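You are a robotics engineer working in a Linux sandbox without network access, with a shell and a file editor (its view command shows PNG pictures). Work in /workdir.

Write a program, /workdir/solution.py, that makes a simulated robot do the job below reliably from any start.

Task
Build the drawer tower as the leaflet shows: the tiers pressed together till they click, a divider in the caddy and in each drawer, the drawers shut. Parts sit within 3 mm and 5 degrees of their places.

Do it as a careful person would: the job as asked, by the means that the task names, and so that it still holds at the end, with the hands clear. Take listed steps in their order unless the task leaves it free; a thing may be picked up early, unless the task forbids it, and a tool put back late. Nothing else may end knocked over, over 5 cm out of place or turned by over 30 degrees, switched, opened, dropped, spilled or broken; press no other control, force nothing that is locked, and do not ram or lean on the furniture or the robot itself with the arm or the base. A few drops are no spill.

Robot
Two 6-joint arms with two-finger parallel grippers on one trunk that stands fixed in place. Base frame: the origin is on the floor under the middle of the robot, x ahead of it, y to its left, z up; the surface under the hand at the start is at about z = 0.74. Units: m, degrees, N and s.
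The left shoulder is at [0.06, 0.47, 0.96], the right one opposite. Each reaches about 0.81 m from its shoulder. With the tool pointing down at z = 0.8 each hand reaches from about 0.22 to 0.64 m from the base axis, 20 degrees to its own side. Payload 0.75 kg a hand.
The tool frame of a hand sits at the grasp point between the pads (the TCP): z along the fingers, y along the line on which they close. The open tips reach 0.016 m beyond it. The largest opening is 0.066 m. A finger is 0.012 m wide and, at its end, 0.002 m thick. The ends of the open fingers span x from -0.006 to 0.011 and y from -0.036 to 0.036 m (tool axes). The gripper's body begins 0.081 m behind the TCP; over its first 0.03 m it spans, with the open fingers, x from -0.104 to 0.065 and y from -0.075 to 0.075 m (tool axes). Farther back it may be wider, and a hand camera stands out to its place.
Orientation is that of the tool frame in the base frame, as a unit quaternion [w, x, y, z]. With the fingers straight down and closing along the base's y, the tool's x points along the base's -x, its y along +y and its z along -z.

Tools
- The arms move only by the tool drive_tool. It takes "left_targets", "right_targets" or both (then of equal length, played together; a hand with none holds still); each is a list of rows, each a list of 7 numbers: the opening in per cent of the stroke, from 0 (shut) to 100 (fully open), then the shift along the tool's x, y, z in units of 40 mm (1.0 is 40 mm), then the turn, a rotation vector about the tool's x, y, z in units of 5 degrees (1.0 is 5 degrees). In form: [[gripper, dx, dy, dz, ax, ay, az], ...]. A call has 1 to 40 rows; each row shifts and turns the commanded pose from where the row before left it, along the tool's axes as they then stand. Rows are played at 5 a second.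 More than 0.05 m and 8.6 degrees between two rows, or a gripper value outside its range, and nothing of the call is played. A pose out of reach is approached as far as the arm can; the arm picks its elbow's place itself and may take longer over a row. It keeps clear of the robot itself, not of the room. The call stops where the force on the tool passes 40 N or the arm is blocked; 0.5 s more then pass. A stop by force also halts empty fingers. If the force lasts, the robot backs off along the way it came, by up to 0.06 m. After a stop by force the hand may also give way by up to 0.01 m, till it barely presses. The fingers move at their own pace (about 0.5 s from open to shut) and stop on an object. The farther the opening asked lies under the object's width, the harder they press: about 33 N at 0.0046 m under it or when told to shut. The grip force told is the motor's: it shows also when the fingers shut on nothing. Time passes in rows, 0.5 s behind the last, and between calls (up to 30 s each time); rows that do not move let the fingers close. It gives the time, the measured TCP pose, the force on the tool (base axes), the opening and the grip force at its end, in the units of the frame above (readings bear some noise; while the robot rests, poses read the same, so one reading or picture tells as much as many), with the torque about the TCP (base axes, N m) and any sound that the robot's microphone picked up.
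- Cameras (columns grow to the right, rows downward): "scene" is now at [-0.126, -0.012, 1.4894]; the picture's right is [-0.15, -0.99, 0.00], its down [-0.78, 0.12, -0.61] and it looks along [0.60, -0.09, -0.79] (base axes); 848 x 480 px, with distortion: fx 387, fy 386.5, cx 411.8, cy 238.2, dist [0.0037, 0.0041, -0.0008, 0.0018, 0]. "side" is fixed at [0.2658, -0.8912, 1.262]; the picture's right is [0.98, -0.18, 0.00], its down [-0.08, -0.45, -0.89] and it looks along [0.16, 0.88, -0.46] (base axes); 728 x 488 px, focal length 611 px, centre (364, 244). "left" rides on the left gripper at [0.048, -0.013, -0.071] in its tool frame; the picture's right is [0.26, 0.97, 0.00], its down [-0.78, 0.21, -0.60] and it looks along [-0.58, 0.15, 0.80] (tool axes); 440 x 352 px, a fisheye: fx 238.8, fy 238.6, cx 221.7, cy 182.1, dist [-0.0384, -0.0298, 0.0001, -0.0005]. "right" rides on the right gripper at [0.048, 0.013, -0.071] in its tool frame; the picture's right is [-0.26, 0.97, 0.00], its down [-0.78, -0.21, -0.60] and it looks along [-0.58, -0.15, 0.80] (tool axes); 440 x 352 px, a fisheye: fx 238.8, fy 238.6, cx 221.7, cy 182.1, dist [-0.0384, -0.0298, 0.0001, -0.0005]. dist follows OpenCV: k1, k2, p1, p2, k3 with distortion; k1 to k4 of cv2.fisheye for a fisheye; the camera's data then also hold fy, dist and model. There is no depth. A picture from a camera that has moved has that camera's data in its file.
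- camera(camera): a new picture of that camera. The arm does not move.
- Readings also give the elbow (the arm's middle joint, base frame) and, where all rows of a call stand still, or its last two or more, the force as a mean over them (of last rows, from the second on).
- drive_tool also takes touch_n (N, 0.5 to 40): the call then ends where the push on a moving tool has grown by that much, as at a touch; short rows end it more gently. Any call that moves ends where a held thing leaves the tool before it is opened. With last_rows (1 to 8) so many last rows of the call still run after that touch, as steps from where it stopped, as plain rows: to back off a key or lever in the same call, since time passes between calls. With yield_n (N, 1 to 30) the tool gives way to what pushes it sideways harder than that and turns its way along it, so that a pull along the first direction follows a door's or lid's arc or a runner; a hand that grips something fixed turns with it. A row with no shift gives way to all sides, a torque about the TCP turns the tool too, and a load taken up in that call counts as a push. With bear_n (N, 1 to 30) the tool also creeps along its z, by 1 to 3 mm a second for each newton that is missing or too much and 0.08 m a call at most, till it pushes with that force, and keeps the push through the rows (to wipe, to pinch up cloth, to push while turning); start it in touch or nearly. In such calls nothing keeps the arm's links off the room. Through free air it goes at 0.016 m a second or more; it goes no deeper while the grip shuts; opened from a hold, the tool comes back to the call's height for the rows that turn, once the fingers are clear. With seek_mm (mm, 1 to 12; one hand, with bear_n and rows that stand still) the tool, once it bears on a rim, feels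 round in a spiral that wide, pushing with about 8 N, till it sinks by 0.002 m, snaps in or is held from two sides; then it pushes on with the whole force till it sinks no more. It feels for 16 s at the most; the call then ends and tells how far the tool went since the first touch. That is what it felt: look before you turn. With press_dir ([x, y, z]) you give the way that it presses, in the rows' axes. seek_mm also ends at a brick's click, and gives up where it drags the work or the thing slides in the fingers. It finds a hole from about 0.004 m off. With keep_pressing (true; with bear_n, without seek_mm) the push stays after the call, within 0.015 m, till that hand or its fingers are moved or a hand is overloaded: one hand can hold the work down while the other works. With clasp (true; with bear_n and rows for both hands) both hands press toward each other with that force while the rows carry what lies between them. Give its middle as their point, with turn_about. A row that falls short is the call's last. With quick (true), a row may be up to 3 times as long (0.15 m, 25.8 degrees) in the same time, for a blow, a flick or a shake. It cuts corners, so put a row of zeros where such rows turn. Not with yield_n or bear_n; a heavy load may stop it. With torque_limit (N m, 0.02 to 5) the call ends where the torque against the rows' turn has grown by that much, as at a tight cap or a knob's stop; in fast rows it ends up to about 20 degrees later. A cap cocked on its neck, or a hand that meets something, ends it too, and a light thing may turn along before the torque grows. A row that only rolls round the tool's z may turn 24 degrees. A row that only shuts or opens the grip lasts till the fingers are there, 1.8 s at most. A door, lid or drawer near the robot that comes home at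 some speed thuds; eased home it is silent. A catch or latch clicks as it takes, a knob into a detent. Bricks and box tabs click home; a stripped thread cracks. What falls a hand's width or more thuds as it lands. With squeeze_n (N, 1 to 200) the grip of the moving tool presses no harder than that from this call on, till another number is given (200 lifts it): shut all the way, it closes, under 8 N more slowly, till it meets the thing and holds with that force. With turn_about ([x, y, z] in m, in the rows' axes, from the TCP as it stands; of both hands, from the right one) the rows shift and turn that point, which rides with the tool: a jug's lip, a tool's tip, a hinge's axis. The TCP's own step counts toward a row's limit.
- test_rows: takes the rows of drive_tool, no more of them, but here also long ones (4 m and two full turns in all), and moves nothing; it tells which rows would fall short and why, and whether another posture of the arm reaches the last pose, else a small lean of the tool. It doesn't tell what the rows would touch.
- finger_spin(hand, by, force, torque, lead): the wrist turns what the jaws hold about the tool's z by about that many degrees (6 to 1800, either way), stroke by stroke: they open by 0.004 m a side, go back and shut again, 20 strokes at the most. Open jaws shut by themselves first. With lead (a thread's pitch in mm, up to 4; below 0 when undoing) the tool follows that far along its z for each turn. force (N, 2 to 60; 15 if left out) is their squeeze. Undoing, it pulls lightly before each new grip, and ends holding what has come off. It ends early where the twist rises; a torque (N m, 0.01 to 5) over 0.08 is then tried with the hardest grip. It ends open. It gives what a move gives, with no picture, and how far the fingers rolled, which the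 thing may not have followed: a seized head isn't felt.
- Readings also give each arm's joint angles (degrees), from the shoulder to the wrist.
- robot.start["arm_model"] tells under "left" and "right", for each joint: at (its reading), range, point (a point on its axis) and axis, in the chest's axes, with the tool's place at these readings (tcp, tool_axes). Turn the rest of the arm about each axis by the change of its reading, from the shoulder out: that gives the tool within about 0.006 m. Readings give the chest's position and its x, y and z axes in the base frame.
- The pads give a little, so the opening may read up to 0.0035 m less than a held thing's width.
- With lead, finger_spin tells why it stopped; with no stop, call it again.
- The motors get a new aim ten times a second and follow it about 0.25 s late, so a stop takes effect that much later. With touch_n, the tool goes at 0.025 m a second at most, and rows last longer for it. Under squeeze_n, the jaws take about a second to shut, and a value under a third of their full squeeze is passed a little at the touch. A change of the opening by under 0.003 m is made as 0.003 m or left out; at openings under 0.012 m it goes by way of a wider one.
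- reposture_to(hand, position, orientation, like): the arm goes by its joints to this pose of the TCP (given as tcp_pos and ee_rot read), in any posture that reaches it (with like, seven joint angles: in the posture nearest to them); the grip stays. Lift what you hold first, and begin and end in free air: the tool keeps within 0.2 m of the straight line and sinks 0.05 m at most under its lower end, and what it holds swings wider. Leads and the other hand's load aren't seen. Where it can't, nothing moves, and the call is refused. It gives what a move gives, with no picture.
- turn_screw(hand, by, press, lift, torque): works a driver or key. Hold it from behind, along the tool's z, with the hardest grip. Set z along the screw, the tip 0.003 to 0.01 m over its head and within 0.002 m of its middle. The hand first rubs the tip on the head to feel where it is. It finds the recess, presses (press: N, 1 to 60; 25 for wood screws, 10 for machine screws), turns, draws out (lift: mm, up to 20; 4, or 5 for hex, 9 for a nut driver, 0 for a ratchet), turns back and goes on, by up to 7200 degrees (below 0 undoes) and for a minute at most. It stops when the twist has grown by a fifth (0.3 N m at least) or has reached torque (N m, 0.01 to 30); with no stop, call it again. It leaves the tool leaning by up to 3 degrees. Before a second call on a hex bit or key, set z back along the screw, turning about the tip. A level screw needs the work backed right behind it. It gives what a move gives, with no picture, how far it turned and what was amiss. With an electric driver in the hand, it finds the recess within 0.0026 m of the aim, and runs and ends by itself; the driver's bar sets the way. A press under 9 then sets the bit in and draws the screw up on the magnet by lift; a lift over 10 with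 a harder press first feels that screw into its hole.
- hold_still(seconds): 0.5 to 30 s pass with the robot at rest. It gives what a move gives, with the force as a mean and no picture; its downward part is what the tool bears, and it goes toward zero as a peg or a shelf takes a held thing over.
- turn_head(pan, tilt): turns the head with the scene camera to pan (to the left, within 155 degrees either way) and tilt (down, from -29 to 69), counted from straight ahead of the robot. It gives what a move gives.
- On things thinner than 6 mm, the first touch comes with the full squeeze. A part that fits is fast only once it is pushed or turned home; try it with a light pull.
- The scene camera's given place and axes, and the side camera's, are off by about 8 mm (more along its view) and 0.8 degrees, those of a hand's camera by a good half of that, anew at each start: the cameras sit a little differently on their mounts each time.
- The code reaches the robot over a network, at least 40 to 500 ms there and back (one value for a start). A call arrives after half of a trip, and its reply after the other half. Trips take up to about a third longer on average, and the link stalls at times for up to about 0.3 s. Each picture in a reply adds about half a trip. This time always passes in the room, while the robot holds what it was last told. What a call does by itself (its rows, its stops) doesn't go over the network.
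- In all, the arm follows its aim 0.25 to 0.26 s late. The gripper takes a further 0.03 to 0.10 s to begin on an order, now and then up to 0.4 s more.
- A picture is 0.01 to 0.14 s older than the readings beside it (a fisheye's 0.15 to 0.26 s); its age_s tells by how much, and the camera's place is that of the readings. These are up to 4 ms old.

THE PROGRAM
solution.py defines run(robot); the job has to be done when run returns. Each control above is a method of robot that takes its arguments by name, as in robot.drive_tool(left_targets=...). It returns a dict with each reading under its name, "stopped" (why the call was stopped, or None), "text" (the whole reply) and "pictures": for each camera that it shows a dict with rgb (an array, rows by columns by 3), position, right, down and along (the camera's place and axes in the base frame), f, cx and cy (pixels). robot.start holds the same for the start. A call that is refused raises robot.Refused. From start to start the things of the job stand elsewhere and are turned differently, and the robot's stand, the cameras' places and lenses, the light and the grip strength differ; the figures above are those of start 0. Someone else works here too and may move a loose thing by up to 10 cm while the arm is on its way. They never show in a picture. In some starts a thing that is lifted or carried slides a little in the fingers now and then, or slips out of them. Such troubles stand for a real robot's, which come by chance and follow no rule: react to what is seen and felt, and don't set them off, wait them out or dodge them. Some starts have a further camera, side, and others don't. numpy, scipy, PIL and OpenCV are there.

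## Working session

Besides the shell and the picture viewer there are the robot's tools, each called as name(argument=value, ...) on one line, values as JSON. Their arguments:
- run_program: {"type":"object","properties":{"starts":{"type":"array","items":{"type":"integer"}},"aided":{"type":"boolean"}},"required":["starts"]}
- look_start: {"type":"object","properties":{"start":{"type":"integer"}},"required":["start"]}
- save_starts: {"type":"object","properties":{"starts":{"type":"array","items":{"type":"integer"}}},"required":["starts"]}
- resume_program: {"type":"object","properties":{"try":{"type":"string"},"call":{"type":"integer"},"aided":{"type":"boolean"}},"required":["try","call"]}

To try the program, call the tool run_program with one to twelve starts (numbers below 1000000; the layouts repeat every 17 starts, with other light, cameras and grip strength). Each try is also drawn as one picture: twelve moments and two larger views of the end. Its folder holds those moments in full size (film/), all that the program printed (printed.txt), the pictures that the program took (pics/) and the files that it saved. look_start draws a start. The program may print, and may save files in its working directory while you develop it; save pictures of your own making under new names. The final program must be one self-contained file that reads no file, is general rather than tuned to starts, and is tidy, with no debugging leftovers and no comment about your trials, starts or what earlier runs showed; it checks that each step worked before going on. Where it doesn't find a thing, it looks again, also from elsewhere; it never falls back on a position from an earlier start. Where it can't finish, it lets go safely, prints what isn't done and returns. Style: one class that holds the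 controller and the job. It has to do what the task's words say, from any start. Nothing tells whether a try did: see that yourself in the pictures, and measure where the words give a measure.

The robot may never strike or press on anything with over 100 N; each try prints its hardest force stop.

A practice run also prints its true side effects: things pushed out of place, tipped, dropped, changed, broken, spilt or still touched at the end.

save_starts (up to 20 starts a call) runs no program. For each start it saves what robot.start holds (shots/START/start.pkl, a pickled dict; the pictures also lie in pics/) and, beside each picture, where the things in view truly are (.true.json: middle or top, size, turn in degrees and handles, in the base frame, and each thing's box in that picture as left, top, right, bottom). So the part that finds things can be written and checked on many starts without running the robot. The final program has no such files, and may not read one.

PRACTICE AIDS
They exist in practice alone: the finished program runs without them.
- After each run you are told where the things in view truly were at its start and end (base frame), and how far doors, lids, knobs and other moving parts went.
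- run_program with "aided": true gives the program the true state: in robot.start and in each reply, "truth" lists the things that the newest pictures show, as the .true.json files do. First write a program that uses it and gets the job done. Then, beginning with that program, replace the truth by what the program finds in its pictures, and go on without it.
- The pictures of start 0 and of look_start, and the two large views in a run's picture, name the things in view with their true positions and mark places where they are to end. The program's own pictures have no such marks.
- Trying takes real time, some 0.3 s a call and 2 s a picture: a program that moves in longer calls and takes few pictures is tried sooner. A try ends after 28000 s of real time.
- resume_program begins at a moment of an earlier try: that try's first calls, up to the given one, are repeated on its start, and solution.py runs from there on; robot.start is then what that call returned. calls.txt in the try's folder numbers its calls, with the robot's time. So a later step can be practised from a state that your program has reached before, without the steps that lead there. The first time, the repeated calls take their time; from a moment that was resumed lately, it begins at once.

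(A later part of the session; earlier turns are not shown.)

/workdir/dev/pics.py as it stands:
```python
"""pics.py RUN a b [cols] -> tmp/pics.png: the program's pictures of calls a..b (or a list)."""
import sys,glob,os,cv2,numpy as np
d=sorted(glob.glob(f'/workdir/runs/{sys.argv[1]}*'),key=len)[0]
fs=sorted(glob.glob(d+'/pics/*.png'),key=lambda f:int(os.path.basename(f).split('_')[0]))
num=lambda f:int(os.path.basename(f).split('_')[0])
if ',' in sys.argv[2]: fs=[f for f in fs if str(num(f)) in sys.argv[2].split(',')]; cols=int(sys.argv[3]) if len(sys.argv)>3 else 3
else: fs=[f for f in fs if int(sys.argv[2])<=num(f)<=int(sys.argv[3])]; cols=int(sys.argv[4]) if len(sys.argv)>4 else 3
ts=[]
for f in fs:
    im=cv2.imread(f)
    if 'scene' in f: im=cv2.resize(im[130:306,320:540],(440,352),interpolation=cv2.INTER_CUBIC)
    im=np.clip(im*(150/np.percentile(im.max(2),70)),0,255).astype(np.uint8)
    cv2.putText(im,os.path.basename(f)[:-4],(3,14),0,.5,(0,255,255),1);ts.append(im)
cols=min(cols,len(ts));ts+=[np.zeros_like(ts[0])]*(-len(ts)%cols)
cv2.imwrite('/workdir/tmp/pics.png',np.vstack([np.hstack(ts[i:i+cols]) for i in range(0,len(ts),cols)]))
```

run_program(starts=[233,234,235,236,237,238,239,240,241,242,243,244])

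```text
start 233: the program ran to its end; ended at 1659 s after 695 calls; force stops 0; side effects: none; picture: runs/062_start233/film.png
truly, at the start (base frame, m): small cream drawer middle [0.404, 0.088, 0.773], turned 56.0 degrees; low purple divider middle [0.558, 0.138, 0.767], turned -97.0 degrees; small cream drawer middle [0.439, 0.363, 0.773], turned -150.0 degrees; low purple divider middle [0.606, 0.132, 0.767], turned -97.0 degrees; small cream drawer middle [0.623, 0.354, 0.772], turned 149.0 degrees; low purple divider middle [0.654, 0.126, 0.767], turned -97.0 degrees; tall yellow divider middle [0.569, -0.176, 0.776], turned -97.0 degrees; pink casing middle [0.34, -0.379, 0.776], turned 20.0 degrees; teal casing middle [0.473, -0.217, 0.778], turned -178.0 degrees; white brush caddy middle [0.636, -0.334, 0.785], turned 106.0 degrees; grey work board middle [0.499, -0.011, 0.752], turned -97.0 degrees; white casing middle [0.544, -0.016, 0.778], turned -97.0 degrees
truly, at the end (base frame, m): small cream drawer middle [0.396, -0.009, 0.781], turned 176.0 degrees; low purple divider middle [0.396, -0.023, 0.778], turned -4.0 degrees; small cream drawer middle [0.396, -0.009, 0.827], turned 176.0 degrees; low purple divider middle [0.394, -0.023, 0.825], turned -4.0 degrees; small cream drawer middle [0.396, -0.009, 0.873], turned 176.0 degrees; low purple divider middle [0.395, -0.023, 0.871], turned -4.0 degrees; tall yellow divider middle [0.395, -0.03, 0.922], turned 176.0 degrees; pink casing middle [0.396, -0.022, 0.825], turned 176.0 degrees; teal casing middle [0.396, -0.022, 0.871], turned 176.0 degrees; white brush caddy middle [0.396, -0.022, 0.925], turned 176.0 degrees

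start 234: the program ran to its end; ended at 1279 s after 699 calls; force stops 0; side effects: none; picture: runs/062_start234/film.png
truly, at the start (base frame, m): small cream drawer middle [0.368, 0.151, 0.773], turned 58.0 degrees; low purple divider middle [0.5, 0.137, 0.767], turned -99.0 degrees; small cream drawer middle [0.393, 0.303, 0.773], turned 106.0 degrees; low purple divider middle [0.548, 0.13, 0.767], turned -99.0 degrees; small cream drawer middle [0.573, 0.29, 0.773], turned 37.0 degrees; low purple divider middle [0.595, 0.122, 0.767], turned -99.0 degrees; tall yellow divider middle [0.501, -0.177, 0.776], turned -99.0 degrees; pink casing middle [0.298, -0.359, 0.778], turned 86.0 degrees; teal casing middle [0.371, -0.197, 0.778], turned -23.0 degrees; white brush caddy middle [0.536, -0.397, 0.786], turned 22.0 degrees; white casing middle [0.481, -0.017, 0.778], turned -99.0 degrees; grey work board middle [0.437, -0.01, 0.752], turned -99.0 degrees
truly, at the end (base frame, m): small cream drawer middle [0.338, -0.01, 0.781], turned 180.0 degrees; low purple divider middle [0.338, -0.023, 0.778], turned 0.0 degrees; small cream drawer middle [0.338, -0.01, 0.827], turned 180.0 degrees; low purple divider middle [0.338, -0.023, 0.825], turned 0.0 degrees; small cream drawer middle [0.338, -0.01, 0.873], turned 180.0 degrees; low purple divider middle [0.338, -0.023, 0.871], turned 0.0 degrees; tall yellow divider middle [0.338, -0.031, 0.922], turned 180.0 degrees; pink casing middle [0.339, -0.023, 0.825], turned 180.0 degrees; teal casing middle [0.339, -0.023, 0.871], turned 180.0 degrees; white brush caddy middle [0.339, -0.023, 0.925], turned 180.0 degrees
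Trouble: the teal casing has slipped out of the fingers.

start 235: the program ran to its end; ended at 1258 s after 670 calls; force stops 0; side effects: none; picture: runs/062_start235/film.png
truly, at the start (base frame, m): small cream drawer middle [0.345, 0.104, 0.773], turned -175.0 degrees; low purple divider middle [0.491, 0.121, 0.767], turned -98.0 degrees; small cream drawer middle [0.443, 0.285, 0.773], turned -147.0 degrees; low purple divider middle [0.539, 0.114, 0.767], turned -98.0 degrees; small cream drawer middle [0.6, 0.233, 0.773], turned -112.0 degrees; low purple divider middle [0.586, 0.108, 0.767], turned -98.0 degrees; tall yellow divider middle [0.499, -0.193, 0.776], turned -98.0 degrees; pink casing middle [0.338, -0.323, 0.778], turned -78.0 degrees; teal casing middle [0.323, -0.067, 0.778], turned 176.0 degrees; white brush caddy middle [0.498, -0.389, 0.786], turned -46.0 degrees; white casing middle [0.475, -0.033, 0.778], turned -98.0 degrees; grey work board middle [0.43, -0.027, 0.752], turned -98.0 degrees
truly, at the end (base frame, m): small cream drawer middle [0.332, -0.006, 0.781], turned -179.0 degrees; low purple divider middle [0.333, -0.02, 0.778], turned 1.0 degrees; small cream drawer middle [0.332, -0.007, 0.827], turned -179.0 degrees; low purple divider middle [0.332, -0.02, 0.825], turned 1.0 degrees; small cream drawer middle [0.333, -0.007, 0.873], turned -179.0 degrees; low purple divider middle [0.334, -0.02, 0.871], turned 1.0 degrees; tall yellow divider middle [0.333, -0.027, 0.922], turned -179.0 degrees; pink casing middle [0.333, -0.019, 0.825], turned -179.0 degrees; teal casing middle [0.333, -0.019, 0.871], turned -179.0 degrees; white brush caddy middle [0.333, -0.019, 0.925], turned -179.0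 degrees

start 236: the program ran to its end; ended at 1527 s after 746 calls; force stops 0; side effects: none; picture: runs/062_start236/film.png
truly, at the start (base frame, m): small cream drawer middle [0.367, 0.123, 0.773], turned -48.0 degrees; low purple divider middle [0.535, 0.169, 0.767], turned -100.0 degrees; small cream drawer middle [0.413, 0.334, 0.773], turned 75.0 degrees; low purple divider middle [0.582, 0.161, 0.767], turned -100.0 degrees; small cream drawer middle [0.585, 0.359, 0.773], turned 43.0 degrees; low purple divider middle [0.63, 0.153, 0.767], turned -100.0 degrees; tall yellow divider middle [0.531, -0.145, 0.776], turned -100.0 degrees; pink casing middle [0.333, -0.346, 0.775], turned -96.0 degrees; teal casing middle [0.355, -0.115, 0.778], turned 86.0 degrees; white brush caddy middle [0.6, -0.303, 0.784], turned 57.0 degrees; grey work board middle [0.469, 0.023, 0.752], turned -100.0 degrees; white casing middle [0.513, 0.015, 0.778], turned -100.0 degrees
truly, at the end (base frame, m): small cream drawer middle [0.363, -0.022, 0.781], turned 179.0 degrees; low purple divider middle [0.363, -0.036, 0.778], turned -1.0 degrees; small cream drawer middle [0.362, -0.022, 0.827], turned 179.0 degrees; low purple divider middle [0.362, -0.036, 0.825], turned -1.0 degrees; small cream drawer middle [0.362, -0.022, 0.873], turned 179.0 degrees; low purple divider middle [0.361, -0.035, 0.871], turned -1.0 degrees; tall yellow divider middle [0.362, -0.043, 0.922], turned 179.0 degrees; pink casing middle [0.362, -0.035, 0.825], turned 179.0 degrees; teal casing middle [0.362, -0.035, 0.871], turned 179.0 degrees; white brush caddy middle [0.362, -0.035, 0.925], turned 179.0 degrees
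Trouble: the teal casing is not where it should be.

start 237: the program ran to its end; ended at 1443 s after 642 calls; force stops 0; side effects: none; picture: runs/062_start237/film.png
truly, at the start (base frame, m): small cream drawer middle [0.311, 0.215, 0.773], turned -113.0 degrees; low purple divider middle [0.411, 0.228, 0.767], turned -88.0 degrees; small cream drawer middle [0.261, 0.413, 0.773], turned 70.0 degrees; low purple divider middle [0.459, 0.23, 0.767], turned -88.0 degrees; small cream drawer middle [0.445, 0.402, 0.773], turned -174.0 degrees; low purple divider middle [0.507, 0.232, 0.767], turned -88.0 degrees; tall yellow divider middle [0.474, -0.079, 0.776], turned -88.0 degrees; pink casing middle [0.349, -0.324, 0.775], turned -179.0 degrees; teal casing middle [0.359, -0.138, 0.778], turned -124.0 degrees; white brush caddy middle [0.53, -0.232, 0.786], turned 138.0 degrees; grey work board middle [0.377, 0.072, 0.752], turned -88.0 degrees; white casing middle [0.422, 0.073, 0.778], turned -88.0 degrees
truly, at the end (base frame, m): small cream drawer middle [0.285, 0.006, 0.781], turned 180.0 degrees; low purple divider middle [0.285, -0.008, 0.778], turned 0.0 degrees; small cream drawer middle [0.285, 0.006, 0.827], turned 180.0 degrees; low purple divider middle [0.284, -0.008, 0.825], turned 0.0 degrees; small cream drawer middle [0.284, 0.006, 0.873], turned -180.0 degrees; low purple divider middle [0.284, -0.008, 0.871], turned 0.0 degrees; tall yellow divider middle [0.284, -0.015, 0.922], turned -180.0 degrees; pink casing middle [0.284, -0.007, 0.825], turned 180.0 degrees; teal casing middle [0.284, -0.007, 0.871], turned -180.0 degrees; white brush caddy middle [0.284, -0.007, 0.925], turned -180.0 degrees
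Trouble: the drawer 2 has slipped out of the fingers.

start 238: the program ran to its end; ended at 1304 s after 694 calls; force stops 1, the hardest at 40 N; side effects: none; picture: runs/062_start238/film.png
truly, at the start (base frame, m): small cream drawer middle [0.388, 0.112, 0.773], turned 83.0 degrees; low purple divider middle [0.501, 0.124, 0.767], turned -102.0 degrees; small cream drawer middle [0.434, 0.315, 0.773], turned 81.0 degrees; low purple divider middle [0.548, 0.114, 0.767], turned -102.0 degrees; small cream drawer middle [0.577, 0.276, 0.773], turned 172.0 degrees; low purple divider middle [0.595, 0.104, 0.767], turned -102.0 degrees; tall yellow divider middle [0.486, -0.19, 0.776], turned -102.0 degrees; pink casing middle [0.319, -0.362, 0.778], turned -40.0 degrees; teal casing middle [0.36, -0.165, 0.778], turned 60.0 degrees; white brush caddy middle [0.483, -0.411, 0.786], turned -19.0 degrees; grey work board middle [0.43, -0.02, 0.752], turned -102.0 degrees; white casing middle [0.474, -0.029, 0.778], turned -102.0 degrees
truly, at the end (base frame, m): small cream drawer middle [0.341, -0.024, 0.781], turned 176.0 degrees; low purple divider middle [0.341, -0.038, 0.778], turned -4.0 degrees; small cream drawer middle [0.342, -0.024, 0.827], turned 176.0 degrees; low purple divider middle [0.341, -0.038, 0.825], turned -4.0 degrees; small cream drawer middle [0.341, -0.024, 0.873], turned 176.0 degrees; low purple divider middle [0.34, -0.038, 0.871], turned -4.0 degrees; tall yellow divider middle [0.34, -0.045, 0.922], turned 176.0 degrees; pink casing middle [0.341, -0.037, 0.825], turned 176.0 degrees; teal casing middle [0.341, -0.037, 0.871], turned 176.0 degrees; white brush caddy middle [0.341, -0.037, 0.925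], turned 176.0 degrees
Trouble: the left arm stopped: stopped in row 3 (left hand): the force on the tool passed its limit at 40 N (the readings are from after the stop); the commanded pose is now the measured one.

start 239: the program ran to its end; ended at 1466 s after 788 calls; force stops 0; side effects: none; picture: runs/062_start239/film.png
truly, at the start (base frame, m): small cream drawer middle [0.367, 0.158, 0.773], turned 152.0 degrees; low purple divider middle [0.518, 0.12, 0.767], turned -100.0 degrees; small cream drawer middle [0.428, 0.347, 0.773], turned 65.0 degrees; low purple divider middle [0.565, 0.111, 0.767], turned -100.0 degrees; small cream drawer middle [0.593, 0.277, 0.773], turned 61.0 degrees; low purple divider middle [0.612, 0.103, 0.767], turned -100.0 degrees; tall yellow divider middle [0.512, -0.194, 0.776], turned -100.0 degrees; pink casing middle [0.318, -0.393, 0.776], turned -155.0 degrees; teal casing middle [0.338, -0.044, 0.778], turned -107.0 degrees; white brush caddy middle [0.513, -0.393, 0.786], turned 35.0 degrees; grey work board middle [0.451, -0.026, 0.752], turned -100.0 degrees; white casing middle [0.495, -0.034, 0.778], turned -100.0 degrees
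truly, at the end (base frame, m): small cream drawer middle [0.356, -0.009, 0.781], turned 177.0 degrees; low purple divider middle [0.356, -0.022, 0.778], turned -3.0 degrees; small cream drawer middle [0.356, -0.009, 0.827], turned 177.0 degrees; low purple divider middle [0.356, -0.022, 0.825], turned -3.0 degrees; small cream drawer middle [0.355, -0.009, 0.873], turned 177.0 degrees; low purple divider middle [0.355, -0.022, 0.871], turned -3.0 degrees; tall yellow divider middle [0.355, -0.029, 0.922], turned 177.0 degrees; pink casing middle [0.355, -0.022, 0.825], turned 177.0 degrees; teal casing middle [0.355, -0.022, 0.871], turned 177.0 degrees; white brush caddy middle [0.355, -0.022, 0.925], turned 177.0 degrees
Trouble: the teal casing is not where it should be.
Trouble: the drawer 1 does not go into the pink casing.

start 240: the program ran to its end; ended at 1265 s after 699 calls; force stops 0; side effects: none; picture: runs/062_start240/film.png
truly, at the start (base frame, m): small cream drawer middle [0.378, 0.095, 0.773], turned -124.0 degrees; low purple divider middle [0.536, 0.103, 0.767], turned -104.0 degrees; small cream drawer middle [0.465, 0.338, 0.773], turned 25.0 degrees; low purple divider middle [0.582, 0.092, 0.767], turned -104.0 degrees; small cream drawer middle [0.613, 0.228, 0.773], turned -102.0 degrees; low purple divider middle [0.629, 0.08, 0.767], turned -104.0 degrees; tall yellow divider middle [0.51, -0.21, 0.776], turned -104.0 degrees; pink casing middle [0.286, -0.363, 0.778], turned -122.0 degrees; teal casing middle [0.326, -0.151, 0.778], turned 170.0 degrees; white brush caddy middle [0.5, -0.425, 0.786], turned -144.0 degrees; grey work board middle [0.46, -0.038, 0.752], turned -104.0 degrees; white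 casing middle [0.504, -0.049, 0.778], turned -104.0 degrees
truly, at the end (base frame, m): small cream drawer middle [0.386, -0.018, 0.781], turned 178.0 degrees; low purple divider middle [0.386, -0.031, 0.778], turned -2.0 degrees; small cream drawer middle [0.386, -0.017, 0.873], turned 178.0 degrees; low purple divider middle [0.387, -0.031, 0.825], turned -2.0 degrees; small cream drawer middle [0.387, -0.018, 0.827], turned 178.0 degrees; low purple divider middle [0.386, -0.031, 0.871], turned -2.0 degrees; tall yellow divider middle [0.386, -0.038, 0.922], turned 178.0 degrees; pink casing middle [0.386, -0.031, 0.825], turned 178.0 degrees; teal casing middle [0.386, -0.031, 0.871], turned 178.0 degrees; white brush caddy middle [0.386, -0.031, 0.925], turned 178.0 degrees

start 241: the program ran to its end; ended at 1145 s after 624 calls; force stops 0; side effects: none; picture: runs/062_start241/film.png
truly, at the start (base frame, m): small cream drawer middle [0.343, 0.215, 0.773], turned -84.0 degrees; low purple divider middle [0.467, 0.212, 0.767], turned -87.0 degrees; small cream drawer middle [0.293, 0.39, 0.773], turned 173.0 degrees; low purple divider middle [0.515, 0.215, 0.767], turned -87.0 degrees; small cream drawer middle [0.487, 0.414, 0.773], turned -14.0 degrees; low purple divider middle [0.562, 0.217, 0.767], turned -87.0 degrees; tall yellow divider middle [0.533, -0.095, 0.776], turned -87.0 degrees; pink casing middle [0.345, -0.244, 0.778], turned 99.0 degrees; teal casing middle [0.325, 0.047, 0.778], turned 161.0 degrees; white brush caddy middle [0.632, -0.264, 0.784], turned -169.0 degrees; grey work board middle [0.435, 0.055, 0.752], turned -87.0 degrees; white casing middle [0.48, 0.058, 0.778], turned -87.0 degrees
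truly, at the end (base frame, m): small cream drawer middle [0.351, -0.016, 0.781], turned 179.0 degrees; low purple divider middle [0.351, -0.03, 0.778], turned -1.0 degrees; small cream drawer middle [0.352, -0.016, 0.827], turned 179.0 degrees; low purple divider middle [0.351, -0.03, 0.825], turned -1.0 degrees; small cream drawer middle [0.352, -0.016, 0.873], turned 179.0 degrees; low purple divider middle [0.352, -0.03, 0.871], turned -1.0 degrees; tall yellow divider middle [0.351, -0.037, 0.922], turned 179.0 degrees; pink casing middle [0.351, -0.029, 0.825], turned 179.0 degrees; teal casing middle [0.351, -0.029, 0.871], turned 179.0 degrees; white brush caddy middle [0.351, -0.029, 0.925], turned 179.0 degrees

start 242: the program ran to its end; ended at 1502 s after 877 calls; force stops 0; side effects: none; picture: runs/062_start242/film.png
truly, at the start (base frame, m): small cream drawer middle [0.431, 0.183, 0.773], turned -89.0 degrees; low purple divider middle [0.553, 0.169, 0.767], turned -92.0 degrees; small cream drawer middle [0.426, 0.362, 0.773], turned 139.0 degrees; low purple divider middle [0.601, 0.167, 0.767], turned -92.0 degrees; small cream drawer middle [0.591, 0.404, 0.77], turned -169.0 degrees; low purple divider middle [0.649, 0.165, 0.767], turned -92.0 degrees; tall yellow divider middle [0.59, -0.143, 0.776], turned -92.0 degrees; pink casing middle [0.383, -0.272, 0.778], turned -178.0 degrees; teal casing middle [0.405, -0.03, 0.778], turned -69.0 degrees; white brush caddy middle [0.582, -0.323, 0.786], turned -144.0 degrees; grey work board middle [0.507, 0.016, 0.752], turned -92.0 degrees; white casing middle [0.552, 0.014, 0.778], turned -92.0 degrees
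truly, at the end (base frame, m): small cream drawer middle [0.414, -0.003, 0.781], turned 178.0 degrees; low purple divider middle [0.414, -0.016, 0.778], turned -2.0 degrees; small cream drawer middle [0.414, -0.003, 0.827], turned 178.0 degrees; low purple divider middle [0.414, -0.016, 0.825], turned -2.0 degrees; small cream drawer middle [0.414, -0.003, 0.873], turned 178.0 degrees; low purple divider middle [0.414, -0.016, 0.871], turned -2.0 degrees; tall yellow divider middle [0.414, -0.023, 0.922], turned 177.0 degrees; pink casing middle [0.414, -0.016, 0.825], turned 178.0 degrees; teal casing middle [0.414, -0.016, 0.871], turned 178.0 degrees; white brush caddy middle [0.414, -0.016, 0.925], turned 178.0 degrees
Trouble: the purple divider 2 does not go into its slots.
Trouble: the caddy is not where it should be.

start 243: the program ran to its end; ended at 1256 s after 603 calls; force stops 0; side effects: none; picture: runs/062_start243/film.png
truly, at the start (base frame, m): small cream drawer middle [0.374, 0.13, 0.773], turned -12.0 degrees; low purple divider middle [0.512, 0.231, 0.767], turned -98.0 degrees; small cream drawer middle [0.394, 0.407, 0.773], turned 129.0 degrees; low purple divider middle [0.559, 0.224, 0.767], turned -98.0 degrees; small cream drawer middle [0.574, 0.363, 0.773], turned -96.0 degrees; low purple divider middle [0.607, 0.218, 0.767], turned -98.0 degrees; tall yellow divider middle [0.52, -0.083, 0.776], turned -98.0 degrees; pink casing middle [0.313, -0.205, 0.778], turned 89.0 degrees; teal casing middle [0.33, -0.046, 0.778], turned -42.0 degrees; white brush caddy middle [0.533, -0.284, 0.786], turned -161.0 degrees; grey work board middle [0.452, 0.082, 0.752], turned -98.0 degrees; white casing middle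 [0.496, 0.076, 0.778], turned -98.0 degrees
truly, at the end (base frame, m): small cream drawer middle [0.337, -0.015, 0.781], turned 179.0 degrees; low purple divider middle [0.336, -0.028, 0.778], turned -1.0 degrees; small cream drawer middle [0.337, -0.015, 0.827], turned 180.0 degrees; low purple divider middle [0.337, -0.028, 0.825], turned 0.0 degrees; small cream drawer middle [0.337, -0.015, 0.873], turned 179.0 degrees; low purple divider middle [0.337, -0.028, 0.871], turned -1.0 degrees; tall yellow divider middle [0.337, -0.036, 0.922], turned 179.0 degrees; pink casing middle [0.337, -0.028, 0.825], turned 179.0 degrees; teal casing middle [0.337, -0.028, 0.871], turned 179.0 degrees; white brush caddy middle [0.337, -0.028, 0.925], turned 179.0 degrees

start 244: the program ran to its end; ended at 1248 s after 635 calls; force stops 0; side effects: none; picture: runs/062_start244/film.png
truly, at the start (base frame, m): small cream drawer middle [0.389, 0.204, 0.773], turned -90.0 degrees; low purple divider middle [0.512, 0.188, 0.767], turned -93.0 degrees; small cream drawer middle [0.371, 0.428, 0.771], turned -122.0 degrees; low purple divider middle [0.56, 0.185, 0.767], turned -93.0 degrees; small cream drawer middle [0.556, 0.34, 0.773], turned 29.0 degrees; low purple divider middle [0.608, 0.182, 0.767], turned -93.0 degrees; tall yellow divider middle [0.544, -0.125, 0.776], turned -93.0 degrees; pink casing middle [0.472, -0.352, 0.776], turned 15.0 degrees; teal casing middle [0.37, -0.103, 0.778], turned 4.0 degrees; white brush caddy middle [0.632, -0.317, 0.783], turned 138.0 degrees; grey work board middle [0.463, 0.035, 0.752], turned -93.0 degrees; white casing middle [0.508, 0.033, 0.778], turned -93.0 degrees
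truly, at the end (base frame, m): small cream drawer middle [0.365, -0.011, 0.781], turned -180.0 degrees; low purple divider middle [0.365, -0.023, 0.778], turned 0.0 degrees; small cream drawer middle [0.364, -0.01, 0.873], turned 180.0 degrees; low purple divider middle [0.365, -0.024, 0.825], turned 0.0 degrees; small cream drawer middle [0.365, -0.011, 0.827], turned 180.0 degrees; low purple divider middle [0.364, -0.024, 0.871], turned 0.0 degrees; tall yellow divider middle [0.364, -0.031, 0.922], turned 180.0 degrees; pink casing middle [0.365, -0.023, 0.825], turned 180.0 degrees; teal casing middle [0.365, -0.023, 0.871], turned 180.0 degrees; white brush caddy middle [0.365, -0.023, 0.925], turned 180.0 degrees
```

run_program(starts=[245,246,247,248,249,250,251,252,253,254,255,256])

```text
start 245: the program ran to its end; ended at 1338 s after 626 calls; force stops 0; side effects: none; picture: runs/063_start245/film.png
truly, at the start (base frame, m): small cream drawer middle [0.344, 0.114, 0.773], turned -52.0 degrees; low purple divider middle [0.487, 0.178, 0.767], turned -89.0 degrees; small cream drawer middle [0.316, 0.382, 0.773], turned 15.0 degrees; low purple divider middle [0.535, 0.179, 0.767], turned -89.0 degrees; small cream drawer middle [0.518, 0.413, 0.77], turned -84.0 degrees; low purple divider middle [0.583, 0.18, 0.767], turned -89.0 degrees; tall yellow divider middle [0.543, -0.131, 0.776], turned -89.0 degrees; pink casing middle [0.399, -0.285, 0.778], turned -152.0 degrees; teal casing middle [0.415, -0.125, 0.778], turned 152.0 degrees; white brush caddy middle [0.591, -0.342, 0.786], turned 63.0 degrees; grey work board middle [0.45, 0.022, 0.752], turned -89.0 degrees; white casing middle [0.495, 0.023, 0.778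], turned -89.0 degrees; towel middle [0.787, 0.479, 0.766], its own corners [[0.794, 0.386, 0.743], [0.849, 0.475, 0.743], [0.838, 0.592, 0.743], [0.735, 0.401, 0.773]], 20% lying open
truly, at the end (base frame, m): small cream drawer middle [0.352, -0.035, 0.781], turned -166.0 degrees; low purple divider middle [0.356, -0.048, 0.778], turned 14.0 degrees; small cream drawer middle [0.352, -0.037, 0.827], turned -166.0 degrees; low purple divider middle [0.355, -0.05, 0.825], turned 14.0 degrees; small cream drawer middle [0.352, -0.037, 0.873], turned -167.0 degrees; low purple divider middle [0.355, -0.05, 0.871], turned 13.0 degrees; tall yellow divider middle [0.358, -0.057, 0.922], turned -167.0 degrees; pink casing middle [0.356, -0.05, 0.825], turned -166.0 degrees; teal casing middle [0.356, -0.05, 0.871], turned -167.0 degrees; white brush caddy middle [0.356, -0.05, 0.925], turned -167.0 degrees

start 246: the program ran to its end; ended at 1383 s after 689 calls; force stops 0; side effects: none; picture: runs/063_start246/film.png
truly, at the start (base frame, m): small cream drawer middle [0.394, 0.185, 0.773], turned -129.0 degrees; low purple divider middle [0.514, 0.198, 0.767], turned -87.0 degrees; small cream drawer middle [0.402, 0.386, 0.773], turned -177.0 degrees; low purple divider middle [0.562, 0.2, 0.767], turned -87.0 degrees; small cream drawer middle [0.589, 0.341, 0.773], turned 105.0 degrees; low purple divider middle [0.61, 0.203, 0.767], turned -87.0 degrees; tall yellow divider middle [0.578, -0.109, 0.776], turned -87.0 degrees; pink casing middle [0.485, -0.273, 0.778], turned -110.0 degrees; teal casing middle [0.393, -0.054, 0.778], turned 92.0 degrees; white brush caddy middle [0.617, -0.286, 0.786], turned -176.0 degrees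; grey work board middle [0.481, 0.042, 0.752], turned -87.0 degrees; white casing middle [0.526, 0.044, 0.778], turned -87.0 degrees
truly, at the end (base frame, m): small cream drawer middle [0.388, -0.019, 0.781], turned 179.0 degrees; low purple divider middle [0.387, -0.032, 0.778], turned -1.0 degrees; small cream drawer middle [0.387, -0.019, 0.827], turned 179.0 degrees; low purple divider middle [0.386, -0.032, 0.825], turned -1.0 degrees; small cream drawer middle [0.387, -0.019, 0.873], turned 179.0 degrees; low purple divider middle [0.386, -0.032, 0.871], turned -1.0 degrees; tall yellow divider middle [0.387, -0.04, 0.922], turned 179.0 degrees; pink casing middle [0.387, -0.032, 0.825], turned 179.0 degrees; teal casing middle [0.387, -0.032, 0.871], turned 179.0 degrees; white brush caddy middle [0.387, -0.032, 0.925], turned 179.0 degrees

start 247: the program ran to its end; ended at 1250 s after 655 calls; force stops 0; side effects: none; picture: runs/063_start247/film.png
truly, at the start (base frame, m): small cream drawer middle [0.451, 0.153, 0.773], turned 12.0 degrees; low purple divider middle [0.525, 0.178, 0.767], turned -89.0 degrees; small cream drawer middle [0.384, 0.406, 0.771], turned 117.0 degrees; low purple divider middle [0.573, 0.178, 0.767], turned -89.0 degrees; small cream drawer middle [0.568, 0.318, 0.773], turned -87.0 degrees; low purple divider middle [0.621, 0.179, 0.767], turned -89.0 degrees; tall yellow divider middle [0.58, -0.132, 0.776], turned -89.0 degrees; pink casing middle [0.483, -0.364, 0.776], turned -162.0 degrees; teal casing middle [0.417, -0.119, 0.778], turned -97.0 degrees; white brush caddy middle [0.659, -0.316, 0.786], turned 81.0 degrees; grey work board middle [0.488, 0.022, 0.752], turned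 -89.0 degrees; white casing middle [0.533, 0.023, 0.778], turned -89.0 degrees
truly, at the end (base frame, m): small cream drawer middle [0.394, -0.008, 0.781], turned 171.0 degrees; low purple divider middle [0.392, -0.021, 0.778], turned -9.0 degrees; small cream drawer middle [0.394, -0.008, 0.873], turned 171.0 degrees; low purple divider middle [0.394, -0.022, 0.825], turned -9.0 degrees; small cream drawer middle [0.395, -0.008, 0.827], turned 171.0 degrees; low purple divider middle [0.392, -0.021, 0.871], turned -9.0 degrees; tall yellow divider middle [0.392, -0.029, 0.922], turned 172.0 degrees; pink casing middle [0.393, -0.021, 0.825], turned 171.0 degrees; teal casing middle [0.393, -0.021, 0.871], turned 171.0 degrees; white brush caddy middle [0.393, -0.021, 0.925], turned 171.0 degrees

start 248: the program ran to its end; ended at 1310 s after 686 calls; force stops 0; side effects: none; picture: runs/063_start248/film.png
truly, at the start (base frame, m): small cream drawer middle [0.392, 0.094, 0.773], turned -146.0 degrees; low purple divider middle [0.535, 0.18, 0.767], turned -90.0 degrees; small cream drawer middle [0.441, 0.34, 0.773], turned -45.0 degrees; low purple divider middle [0.583, 0.18, 0.767], turned -90.0 degrees; small cream drawer middle [0.601, 0.415, 0.769], turned 93.0 degrees; low purple divider middle [0.631, 0.18, 0.767], turned -90.0 degrees; tall yellow divider middle [0.585, -0.13, 0.776], turned -90.0 degrees; pink casing middle [0.402, -0.366, 0.775], turned -111.0 degrees; teal casing middle [0.394, -0.091, 0.778], turned 71.0 degrees; white brush caddy middle [0.603, -0.358, 0.785], turned 15.0 degrees; grey work board middle [0.495, 0.025, 0.752], turned -90.0 degrees; white casing middle [0.54, 0.025, 0.778],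 turned -90.0 degrees
truly, at the end (base frame, m): small cream drawer middle [0.386, -0.016, 0.781], turned -178.0 degrees; low purple divider middle [0.386, -0.029, 0.778], turned 2.0 degrees; small cream drawer middle [0.385, -0.016, 0.827], turned -178.0 degrees; low purple divider middle [0.386, -0.029, 0.825], turned 2.0 degrees; small cream drawer middle [0.386, -0.016, 0.873], turned -178.0 degrees; low purple divider middle [0.386, -0.029, 0.871], turned 2.0 degrees; tall yellow divider middle [0.387, -0.037, 0.922], turned -178.0 degrees; pink casing middle [0.386, -0.029, 0.825], turned -178.0 degrees; teal casing middle [0.386, -0.029, 0.871], turned -178.0 degrees; white brush caddy middle [0.386, -0.029, 0.925], turned -178.0 degrees

start 249: the program ran to its end; ended at 1340 s after 739 calls; force stops 0; side effects: none; picture: runs/063_start249/film.png
truly, at the start (base frame, m): small cream drawer middle [0.415, 0.148, 0.773], turned 171.0 degrees; low purple divider middle [0.564, 0.112, 0.767], turned -102.0 degrees; small cream drawer middle [0.484, 0.336, 0.773], turned -157.0 degrees; low purple divider middle [0.611, 0.102, 0.767], turned -102.0 degrees; small cream drawer middle [0.616, 0.248, 0.773], turned -14.0 degrees; low purple divider middle [0.658, 0.092, 0.767], turned -102.0 degrees; tall yellow divider middle [0.549, -0.202, 0.776], turned -102.0 degrees; pink casing middle [0.385, -0.339, 0.778], turned 108.0 degrees; teal casing middle [0.396, -0.095, 0.778], turned 159.0 degrees; white brush caddy middle [0.543, -0.415, 0.786], turned -103.0 degrees; grey work board middle [0.493, -0.032, 0.752], turned -102.0 degrees; white casing middle [0.537, -0.041, 0.778], turned -102.0 degrees
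truly, at the end (base frame, m): small cream drawer middle [0.392, -0.015, 0.781], turned 178.0 degrees; low purple divider middle [0.391, -0.028, 0.778], turned -2.0 degrees; small cream drawer middle [0.393, -0.015, 0.873], turned 178.0 degrees; low purple divider middle [0.392, -0.028, 0.825], turned -2.0 degrees; small cream drawer middle [0.392, -0.015, 0.827], turned 178.0 degrees; low purple divider middle [0.393, -0.028, 0.871], turned -2.0 degrees; tall yellow divider middle [0.391, -0.035, 0.922], turned 178.0 degrees; pink casing middle [0.392, -0.028, 0.825], turned 178.0 degrees; teal casing middle [0.392, -0.028, 0.871], turned 178.0 degrees; white brush caddy middle [0.392, -0.028, 0.925], turned 178.0 degrees
Trouble: the pink casing is not where it should be.

start 250: the program ran to its end; ended at 1259 s after 679 calls; force stops 0; side effects: none; picture: runs/063_start250/film.png
truly, at the start (base frame, m): small cream drawer middle [0.404, 0.088, 0.773], turned 56.0 degrees; low purple divider middle [0.558, 0.138, 0.767], turned -97.0 degrees; small cream drawer middle [0.439, 0.363, 0.773], turned -150.0 degrees; low purple divider middle [0.606, 0.132, 0.767], turned -97.0 degrees; small cream drawer middle [0.623, 0.354, 0.772], turned 149.0 degrees; low purple divider middle [0.654, 0.126, 0.767], turned -97.0 degrees; tall yellow divider middle [0.569, -0.176, 0.776], turned -97.0 degrees; pink casing middle [0.34, -0.379, 0.776], turned 20.0 degrees; teal casing middle [0.473, -0.217, 0.778], turned -178.0 degrees; white brush caddy middle [0.636, -0.334, 0.785], turned 106.0 degrees; grey work board middle [0.499, -0.011, 0.752], turned -97.0 degrees; white casing middle [0.544, -0.017, 0.778], turned -97.0 degrees
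truly, at the end (base frame, m): small cream drawer middle [0.399, -0.028, 0.781], turned 178.0 degrees; low purple divider middle [0.398, -0.041, 0.778], turned -2.0 degrees; small cream drawer middle [0.398, -0.028, 0.827], turned 178.0 degrees; low purple divider middle [0.398, -0.041, 0.825], turned -2.0 degrees; small cream drawer middle [0.398, -0.028, 0.873], turned 178.0 degrees; low purple divider middle [0.398, -0.041, 0.871], turned -2.0 degrees; tall yellow divider middle [0.398, -0.049, 0.922], turned 178.0 degrees; pink casing middle [0.398, -0.041, 0.825], turned 178.0 degrees; teal casing middle [0.398, -0.041, 0.871], turned 178.0 degrees; white brush caddy middle [0.398, -0.041, 0.925], turned 178.0 degrees

start 251: the program ran to its end; ended at 1343 s after 702 calls; force stops 0; side effects: none; picture: runs/063_start251/film.png
truly, at the start (base frame, m): small cream drawer middle [0.368, 0.151, 0.773], turned 58.0 degrees; low purple divider middle [0.5, 0.137, 0.767], turned -99.0 degrees; small cream drawer middle [0.393, 0.303, 0.773], turned 106.0 degrees; low purple divider middle [0.548, 0.13, 0.767], turned -99.0 degrees; small cream drawer middle [0.573, 0.29, 0.773], turned 37.0 degrees; low purple divider middle [0.595, 0.122, 0.767], turned -99.0 degrees; tall yellow divider middle [0.501, -0.177, 0.776], turned -99.0 degrees; pink casing middle [0.298, -0.359, 0.778], turned 86.0 degrees; teal casing middle [0.371, -0.197, 0.778], turned -23.0 degrees; white brush caddy middle [0.536, -0.397, 0.786], turned 22.0 degrees; white casing middle [0.481, -0.017, 0.778], turned -99.0 degrees; grey work board middle [0.437, -0.01, 0.752], turned -99.0 degrees; drawer tower leaflet middle [0.813, -0.09, 0.873], turned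 -113.0 degrees
truly, at the end (base frame, m): small cream drawer middle [0.352, -0.014, 0.781], turned -180.0 degrees; low purple divider middle [0.352, -0.027, 0.778], turned 1.0 degrees; small cream drawer middle [0.353, -0.014, 0.827], turned -180.0 degrees; low purple divider middle [0.353, -0.028, 0.825], turned 0.0 degrees; small cream drawer middle [0.352, -0.014, 0.873], turned -180.0 degrees; low purple divider middle [0.351, -0.027, 0.871], turned 0.0 degrees; tall yellow divider middle [0.352, -0.035, 0.922], turned -180.0 degrees; pink casing middle [0.352, -0.027, 0.825], turned -180.0 degrees; teal casing middle [0.352, -0.027, 0.871], turned -180.0 degrees; white brush caddy middle [0.352, -0.027, 0.925], turned -180.0 degrees
Trouble: the drawer 3 is not where it should be.

start 252: the program ran to its end; ended at 1204 s after 672 calls; force stops 0; side effects: none; picture: runs/063_start252/film.png
truly, at the start (base frame, m): small cream drawer middle [0.345, 0.104, 0.773], turned -175.0 degrees; low purple divider middle [0.491, 0.121, 0.767], turned -98.0 degrees; small cream drawer middle [0.443, 0.285, 0.773], turned -147.0 degrees; low purple divider middle [0.539, 0.114, 0.767], turned -98.0 degrees; small cream drawer middle [0.601, 0.233, 0.773], turned -112.0 degrees; low purple divider middle [0.586, 0.108, 0.767], turned -98.0 degrees; tall yellow divider middle [0.499, -0.193, 0.776], turned -98.0 degrees; pink casing middle [0.338, -0.323, 0.778], turned -78.0 degrees; teal casing middle [0.323, -0.067, 0.778], turned 176.0 degrees; white brush caddy middle [0.498, -0.389, 0.786], turned -46.0 degrees; grey work board middle [0.43, -0.028, 0.752], turned -98.0 degrees; white casing middle [0.475, -0.034, 0.778],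 turned -98.0 degrees
truly, at the end (base frame, m): small cream drawer middle [0.339, 0.001, 0.781], turned 177.0 degrees; low purple divider middle [0.339, -0.013, 0.778], turned -3.0 degrees; small cream drawer middle [0.339, 0.001, 0.827], turned 177.0 degrees; low purple divider middle [0.338, -0.013, 0.825], turned -3.0 degrees; small cream drawer middle [0.34, 0.001, 0.873], turned 177.0 degrees; low purple divider middle [0.34, -0.013, 0.871], turned -3.0 degrees; tall yellow divider middle [0.337, -0.02, 0.922], turned 177.0 degrees; pink casing middle [0.338, -0.012, 0.825], turned 177.0 degrees; teal casing middle [0.338, -0.012, 0.871], turned 177.0 degrees; white brush caddy middle [0.338, -0.012, 0.925], turned 177.0 degrees

start 253: the program ran to its end; ended at 1525 s after 737 calls; force stops 0; side effects: none; picture: runs/063_start253/film.png
truly, at the start (base frame, m): small cream drawer middle [0.366, 0.123, 0.773], turned -48.0 degrees; low purple divider middle [0.535, 0.169, 0.767], turned -100.0 degrees; small cream drawer middle [0.413, 0.334, 0.773], turned 75.0 degrees; low purple divider middle [0.582, 0.161, 0.767], turned -100.0 degrees; small cream drawer middle [0.584, 0.359, 0.773], turned 43.0 degrees; low purple divider middle [0.63, 0.153, 0.767], turned -100.0 degrees; tall yellow divider middle [0.531, -0.145, 0.776], turned -100.0 degrees; pink casing middle [0.333, -0.346, 0.775], turned -96.0 degrees; teal casing middle [0.355, -0.115, 0.778], turned 86.0 degrees; white brush caddy middle [0.6, -0.303, 0.784], turned 57.0 degrees; grey work board middle [0.469, 0.023, 0.752], turned -100.0 degrees; white casing middle [0.513, 0.016, 0.778], turned -100.0 degrees
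truly, at the end (base frame, m): small cream drawer middle [0.363, -0.028, 0.781], turned 179.0 degrees; low purple divider middle [0.363, -0.041, 0.778], turned -1.0 degrees; small cream drawer middle [0.362, -0.028, 0.827], turned 179.0 degrees; low purple divider middle [0.362, -0.041, 0.825], turned -1.0 degrees; small cream drawer middle [0.363, -0.028, 0.873], turned 179.0 degrees; low purple divider middle [0.363, -0.041, 0.871], turned -1.0 degrees; tall yellow divider middle [0.363, -0.048, 0.922], turned 179.0 degrees; pink casing middle [0.363, -0.04, 0.825], turned 179.0 degrees; teal casing middle [0.363, -0.04, 0.871], turned 179.0 degrees; white brush caddy middle [0.363, -0.04, 0.925], turned 179.0 degrees

start 254: the program ran to its end; ended at 1235 s after 651 calls; force stops 0; side effects: none; picture: runs/063_start254/film.png
truly, at the start (base frame, m): small cream drawer middle [0.311, 0.215, 0.773], turned -113.0 degrees; low purple divider middle [0.411, 0.228, 0.767], turned -88.0 degrees; small cream drawer middle [0.261, 0.413, 0.773], turned 70.0 degrees; low purple divider middle [0.459, 0.23, 0.767], turned -88.0 degrees; small cream drawer middle [0.446, 0.402, 0.773], turned -174.0 degrees; low purple divider middle [0.507, 0.232, 0.767], turned -88.0 degrees; tall yellow divider middle [0.474, -0.08, 0.776], turned -88.0 degrees; pink casing middle [0.349, -0.324, 0.775], turned -179.0 degrees; teal casing middle [0.359, -0.139, 0.778], turned -124.0 degrees; white brush caddy middle [0.53, -0.232, 0.786], turned 138.0 degrees; white casing middle [0.422, 0.073, 0.778], turned -88.0 degrees; grey work board middle [0.377, 0.071, 0.752], turned -88.0 degrees; towel middle [0.702, 0.537, 0.766], its own corners [[0.712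, 0.444, 0.743], [0.765, 0.534, 0.743], [0.75, 0.651, 0.743], [0.653, 0.457, 0.773]], 20% lying open; drawer tower leaflet middle [0.731, 0.16, 0.873], turned -77.0 degrees
truly, at the end (base frame, m): small cream drawer middle [0.287, 0.001, 0.781], turned -180.0 degrees; low purple divider middle [0.287, -0.013, 0.778], turned 0.0 degrees; small cream drawer middle [0.286, 0.001, 0.827], turned -180.0 degrees; low purple divider middle [0.286, -0.012, 0.825], turned 0.0 degrees; small cream drawer middle [0.287, 0.001, 0.873], turned -180.0 degrees; low purple divider middle [0.287, -0.012, 0.871], turned 1.0 degrees; tall yellow divider middle [0.285, -0.02, 0.922], turned -179.0 degrees; pink casing middle [0.286, -0.012, 0.825], turned -180.0 degrees; teal casing middle [0.286, -0.012, 0.871], turned -180.0 degrees; white brush caddy middle [0.286, -0.012, 0.925], turned -180.0 degrees
Trouble: the teal casing sits on the rim of the pink casing.

start 255: the program ran to its end; ended at 1703 s after 825 calls; force stops 0; side effects: none; picture: runs/063_start255/film.png
truly, at the start (base frame, m): small cream drawer middle [0.388, 0.112, 0.773], turned 83.0 degrees; low purple divider middle [0.501, 0.124, 0.767], turned -102.0 degrees; small cream drawer middle [0.435, 0.315, 0.773], turned 81.0 degrees; low purple divider middle [0.548, 0.114, 0.767], turned -102.0 degrees; small cream drawer middle [0.578, 0.276, 0.773], turned 172.0 degrees; low purple divider middle [0.595, 0.104, 0.767], turned -102.0 degrees; tall yellow divider middle [0.486, -0.19, 0.776], turned -102.0 degrees; pink casing middle [0.319, -0.362, 0.778], turned -40.0 degrees; teal casing middle [0.36, -0.165, 0.778], turned 60.0 degrees; white brush caddy middle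 [0.483, -0.411, 0.786], turned -19.0 degrees; grey work board middle [0.43, -0.02, 0.752], turned -102.0 degrees; white casing middle [0.474, -0.029, 0.778], turned -102.0 degrees
truly, at the end (base frame, m): small cream drawer middle [0.342, -0.048, 0.781], turned 176.0 degrees; low purple divider middle [0.341, -0.062, 0.778], turned -4.0 degrees; small cream drawer middle [0.342, -0.048, 0.827], turned 176.0 degrees; low purple divider middle [0.342, -0.062, 0.825], turned -4.0 degrees; small cream drawer middle [0.342, -0.048, 0.873], turned 176.0 degrees; low purple divider middle [0.341, -0.062, 0.871], turned -4.0 degrees; tall yellow divider middle [0.341, -0.069, 0.922], turned 176.0 degrees; pink casing middle [0.342, -0.061, 0.825], turned 176.0 degrees; teal casing middle [0.342, -0.061, 0.871], turned 176.0 degrees; white brush caddy middle [0.342, -0.061, 0.925], turned 176.0 degrees
Trouble: the pink casing has slipped out of the fingers.
Trouble: the purple divider 3 has slid in the fingers.
Trouble: the drawer 1 is not shut.

start 256: the program ran to its end; ended at 1344 s after 819 calls; force stops 0; side effects: none; picture: runs/063_start256/film.png
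truly, at the start (base frame, m): small cream drawer middle [0.367, 0.158, 0.773], turned 152.0 degrees; low purple divider middle [0.518, 0.12, 0.767], turned -100.0 degrees; small cream drawer middle [0.428, 0.347, 0.773], turned 65.0 degrees; low purple divider middle [0.565, 0.111, 0.767], turned -100.0 degrees; small cream drawer middle [0.592, 0.277, 0.773], turned 61.0 degrees; low purple divider middle [0.612, 0.103, 0.767], turned -100.0 degrees; tall yellow divider middle [0.512, -0.194, 0.776], turned -100.0 degrees; pink casing middle [0.318, -0.393, 0.776], turned -155.0 degrees; teal casing middle [0.338, -0.044, 0.778], turned -107.0 degrees; white brush caddy middle [0.513, -0.393, 0.786], turned 35.0 degrees; grey work board middle [0.451, -0.026, 0.752], turned -100.0 degrees; white casing middle [0.495, -0.034, 0.778], turned -100.0 degrees
truly, at the end (base frame, m): small cream drawer middle [0.352, -0.042, 0.781], turned -178.0 degrees; low purple divider middle [0.353, -0.056, 0.778], turned 2.0 degrees; small cream drawer middle [0.351, -0.042, 0.873], turned -178.0 degrees; low purple divider middle [0.354, -0.056, 0.825], turned 2.0 degrees; small cream drawer middle [0.352, -0.042, 0.827], turned -178.0 degrees; low purple divider middle [0.351, -0.055, 0.871], turned 2.0 degrees; tall yellow divider middle [0.352, -0.063, 0.922], turned -178.0 degrees; pink casing middle [0.352, -0.055, 0.825], turned -178.0 degrees; teal casing middle [0.352, -0.055, 0.871], turned -178.0 degrees; white brush caddy middle [0.352, -0.055, 0.925], turned -178.0 degrees
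```

```bash
cd /workdir && ls runs/062_start238/pics | grep png | awk -F_ '$1>480' | sed 's/.png//' | tr '\n' ' '; md5sum solution.py
```

```text
482_right 484_right 499_scene 501_left 518_left 520_scene 522_left 524_left 535_right 537_right 538_left 542_right 543_left 544_left 552_right 553_left 559_right 560_left 562_right 563_left 564_right 571_right 581_scene 583_left 600_scene 602_right 605_left 623_left 625_scene 626_scene 628_right 630_right 640_left 642_left 645_left 648_left 658_left 671_scene 673_right 675_right 685_left 687_left 688_right 691_left 692_right 696_left 697_right 702_left 703_right 704_left 714_left 717_scene 719_left 743_left c5181694988def13ef445fa7599ad42e  solution.py
```

```bash
cd /workdir && python dev/pics.py 062_start238 581,583,600,605,623,625; cmp solution.py runs/063_start256/solution.py && cmp solution.py runs/062_start233/solution.py && echo same; cat runs/06[23]_*/printed.txt | cut -c1-70 | sort | uniq -c; grep -l Trouble runs/06[23]_*/printed.txt | wc -l
```

```text
same
      1 Trouble: the caddy is not where it should be.
      1 Trouble: the drawer 1 does not go into the pink casing.
      1 Trouble: the drawer 1 is not shut.
      1 Trouble: the drawer 2 has slipped out of the fingers.
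      1 Trouble: the drawer 3 is not where it should be.
      1 Trouble: the left arm stopped: stopped in row 3 (left hand): the force
      1 Trouble: the pink casing has slipped out of the fingers.
      1 Trouble: the pink casing is not where it should be.
      1 Trouble: the purple divider 2 does not go into its slots.
      1 Trouble: the purple divider 3 has slid in the fingers.
      1 Trouble: the teal casing has slipped out of the fingers.
      2 Trouble: the teal casing is not where it should be.
      1 Trouble: the teal casing sits on the rim of the pink casing.
10
```

View /workdir/tmp/pics.png

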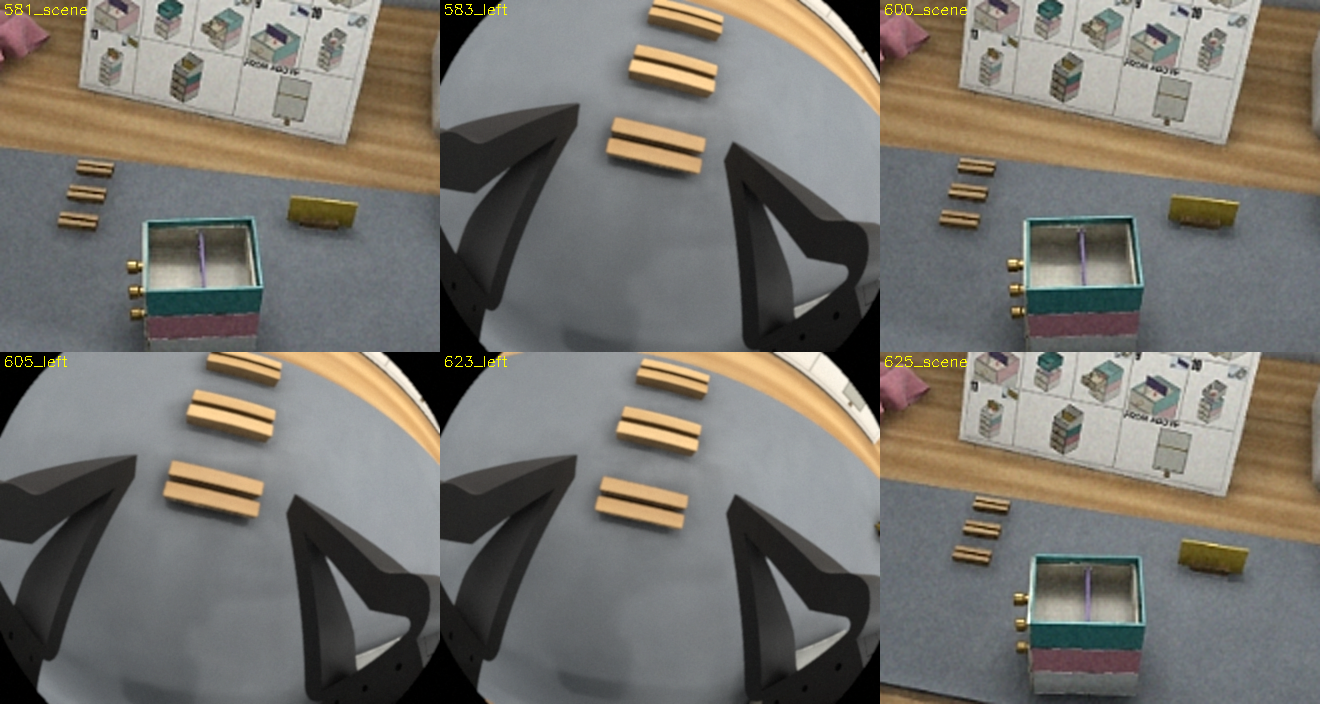

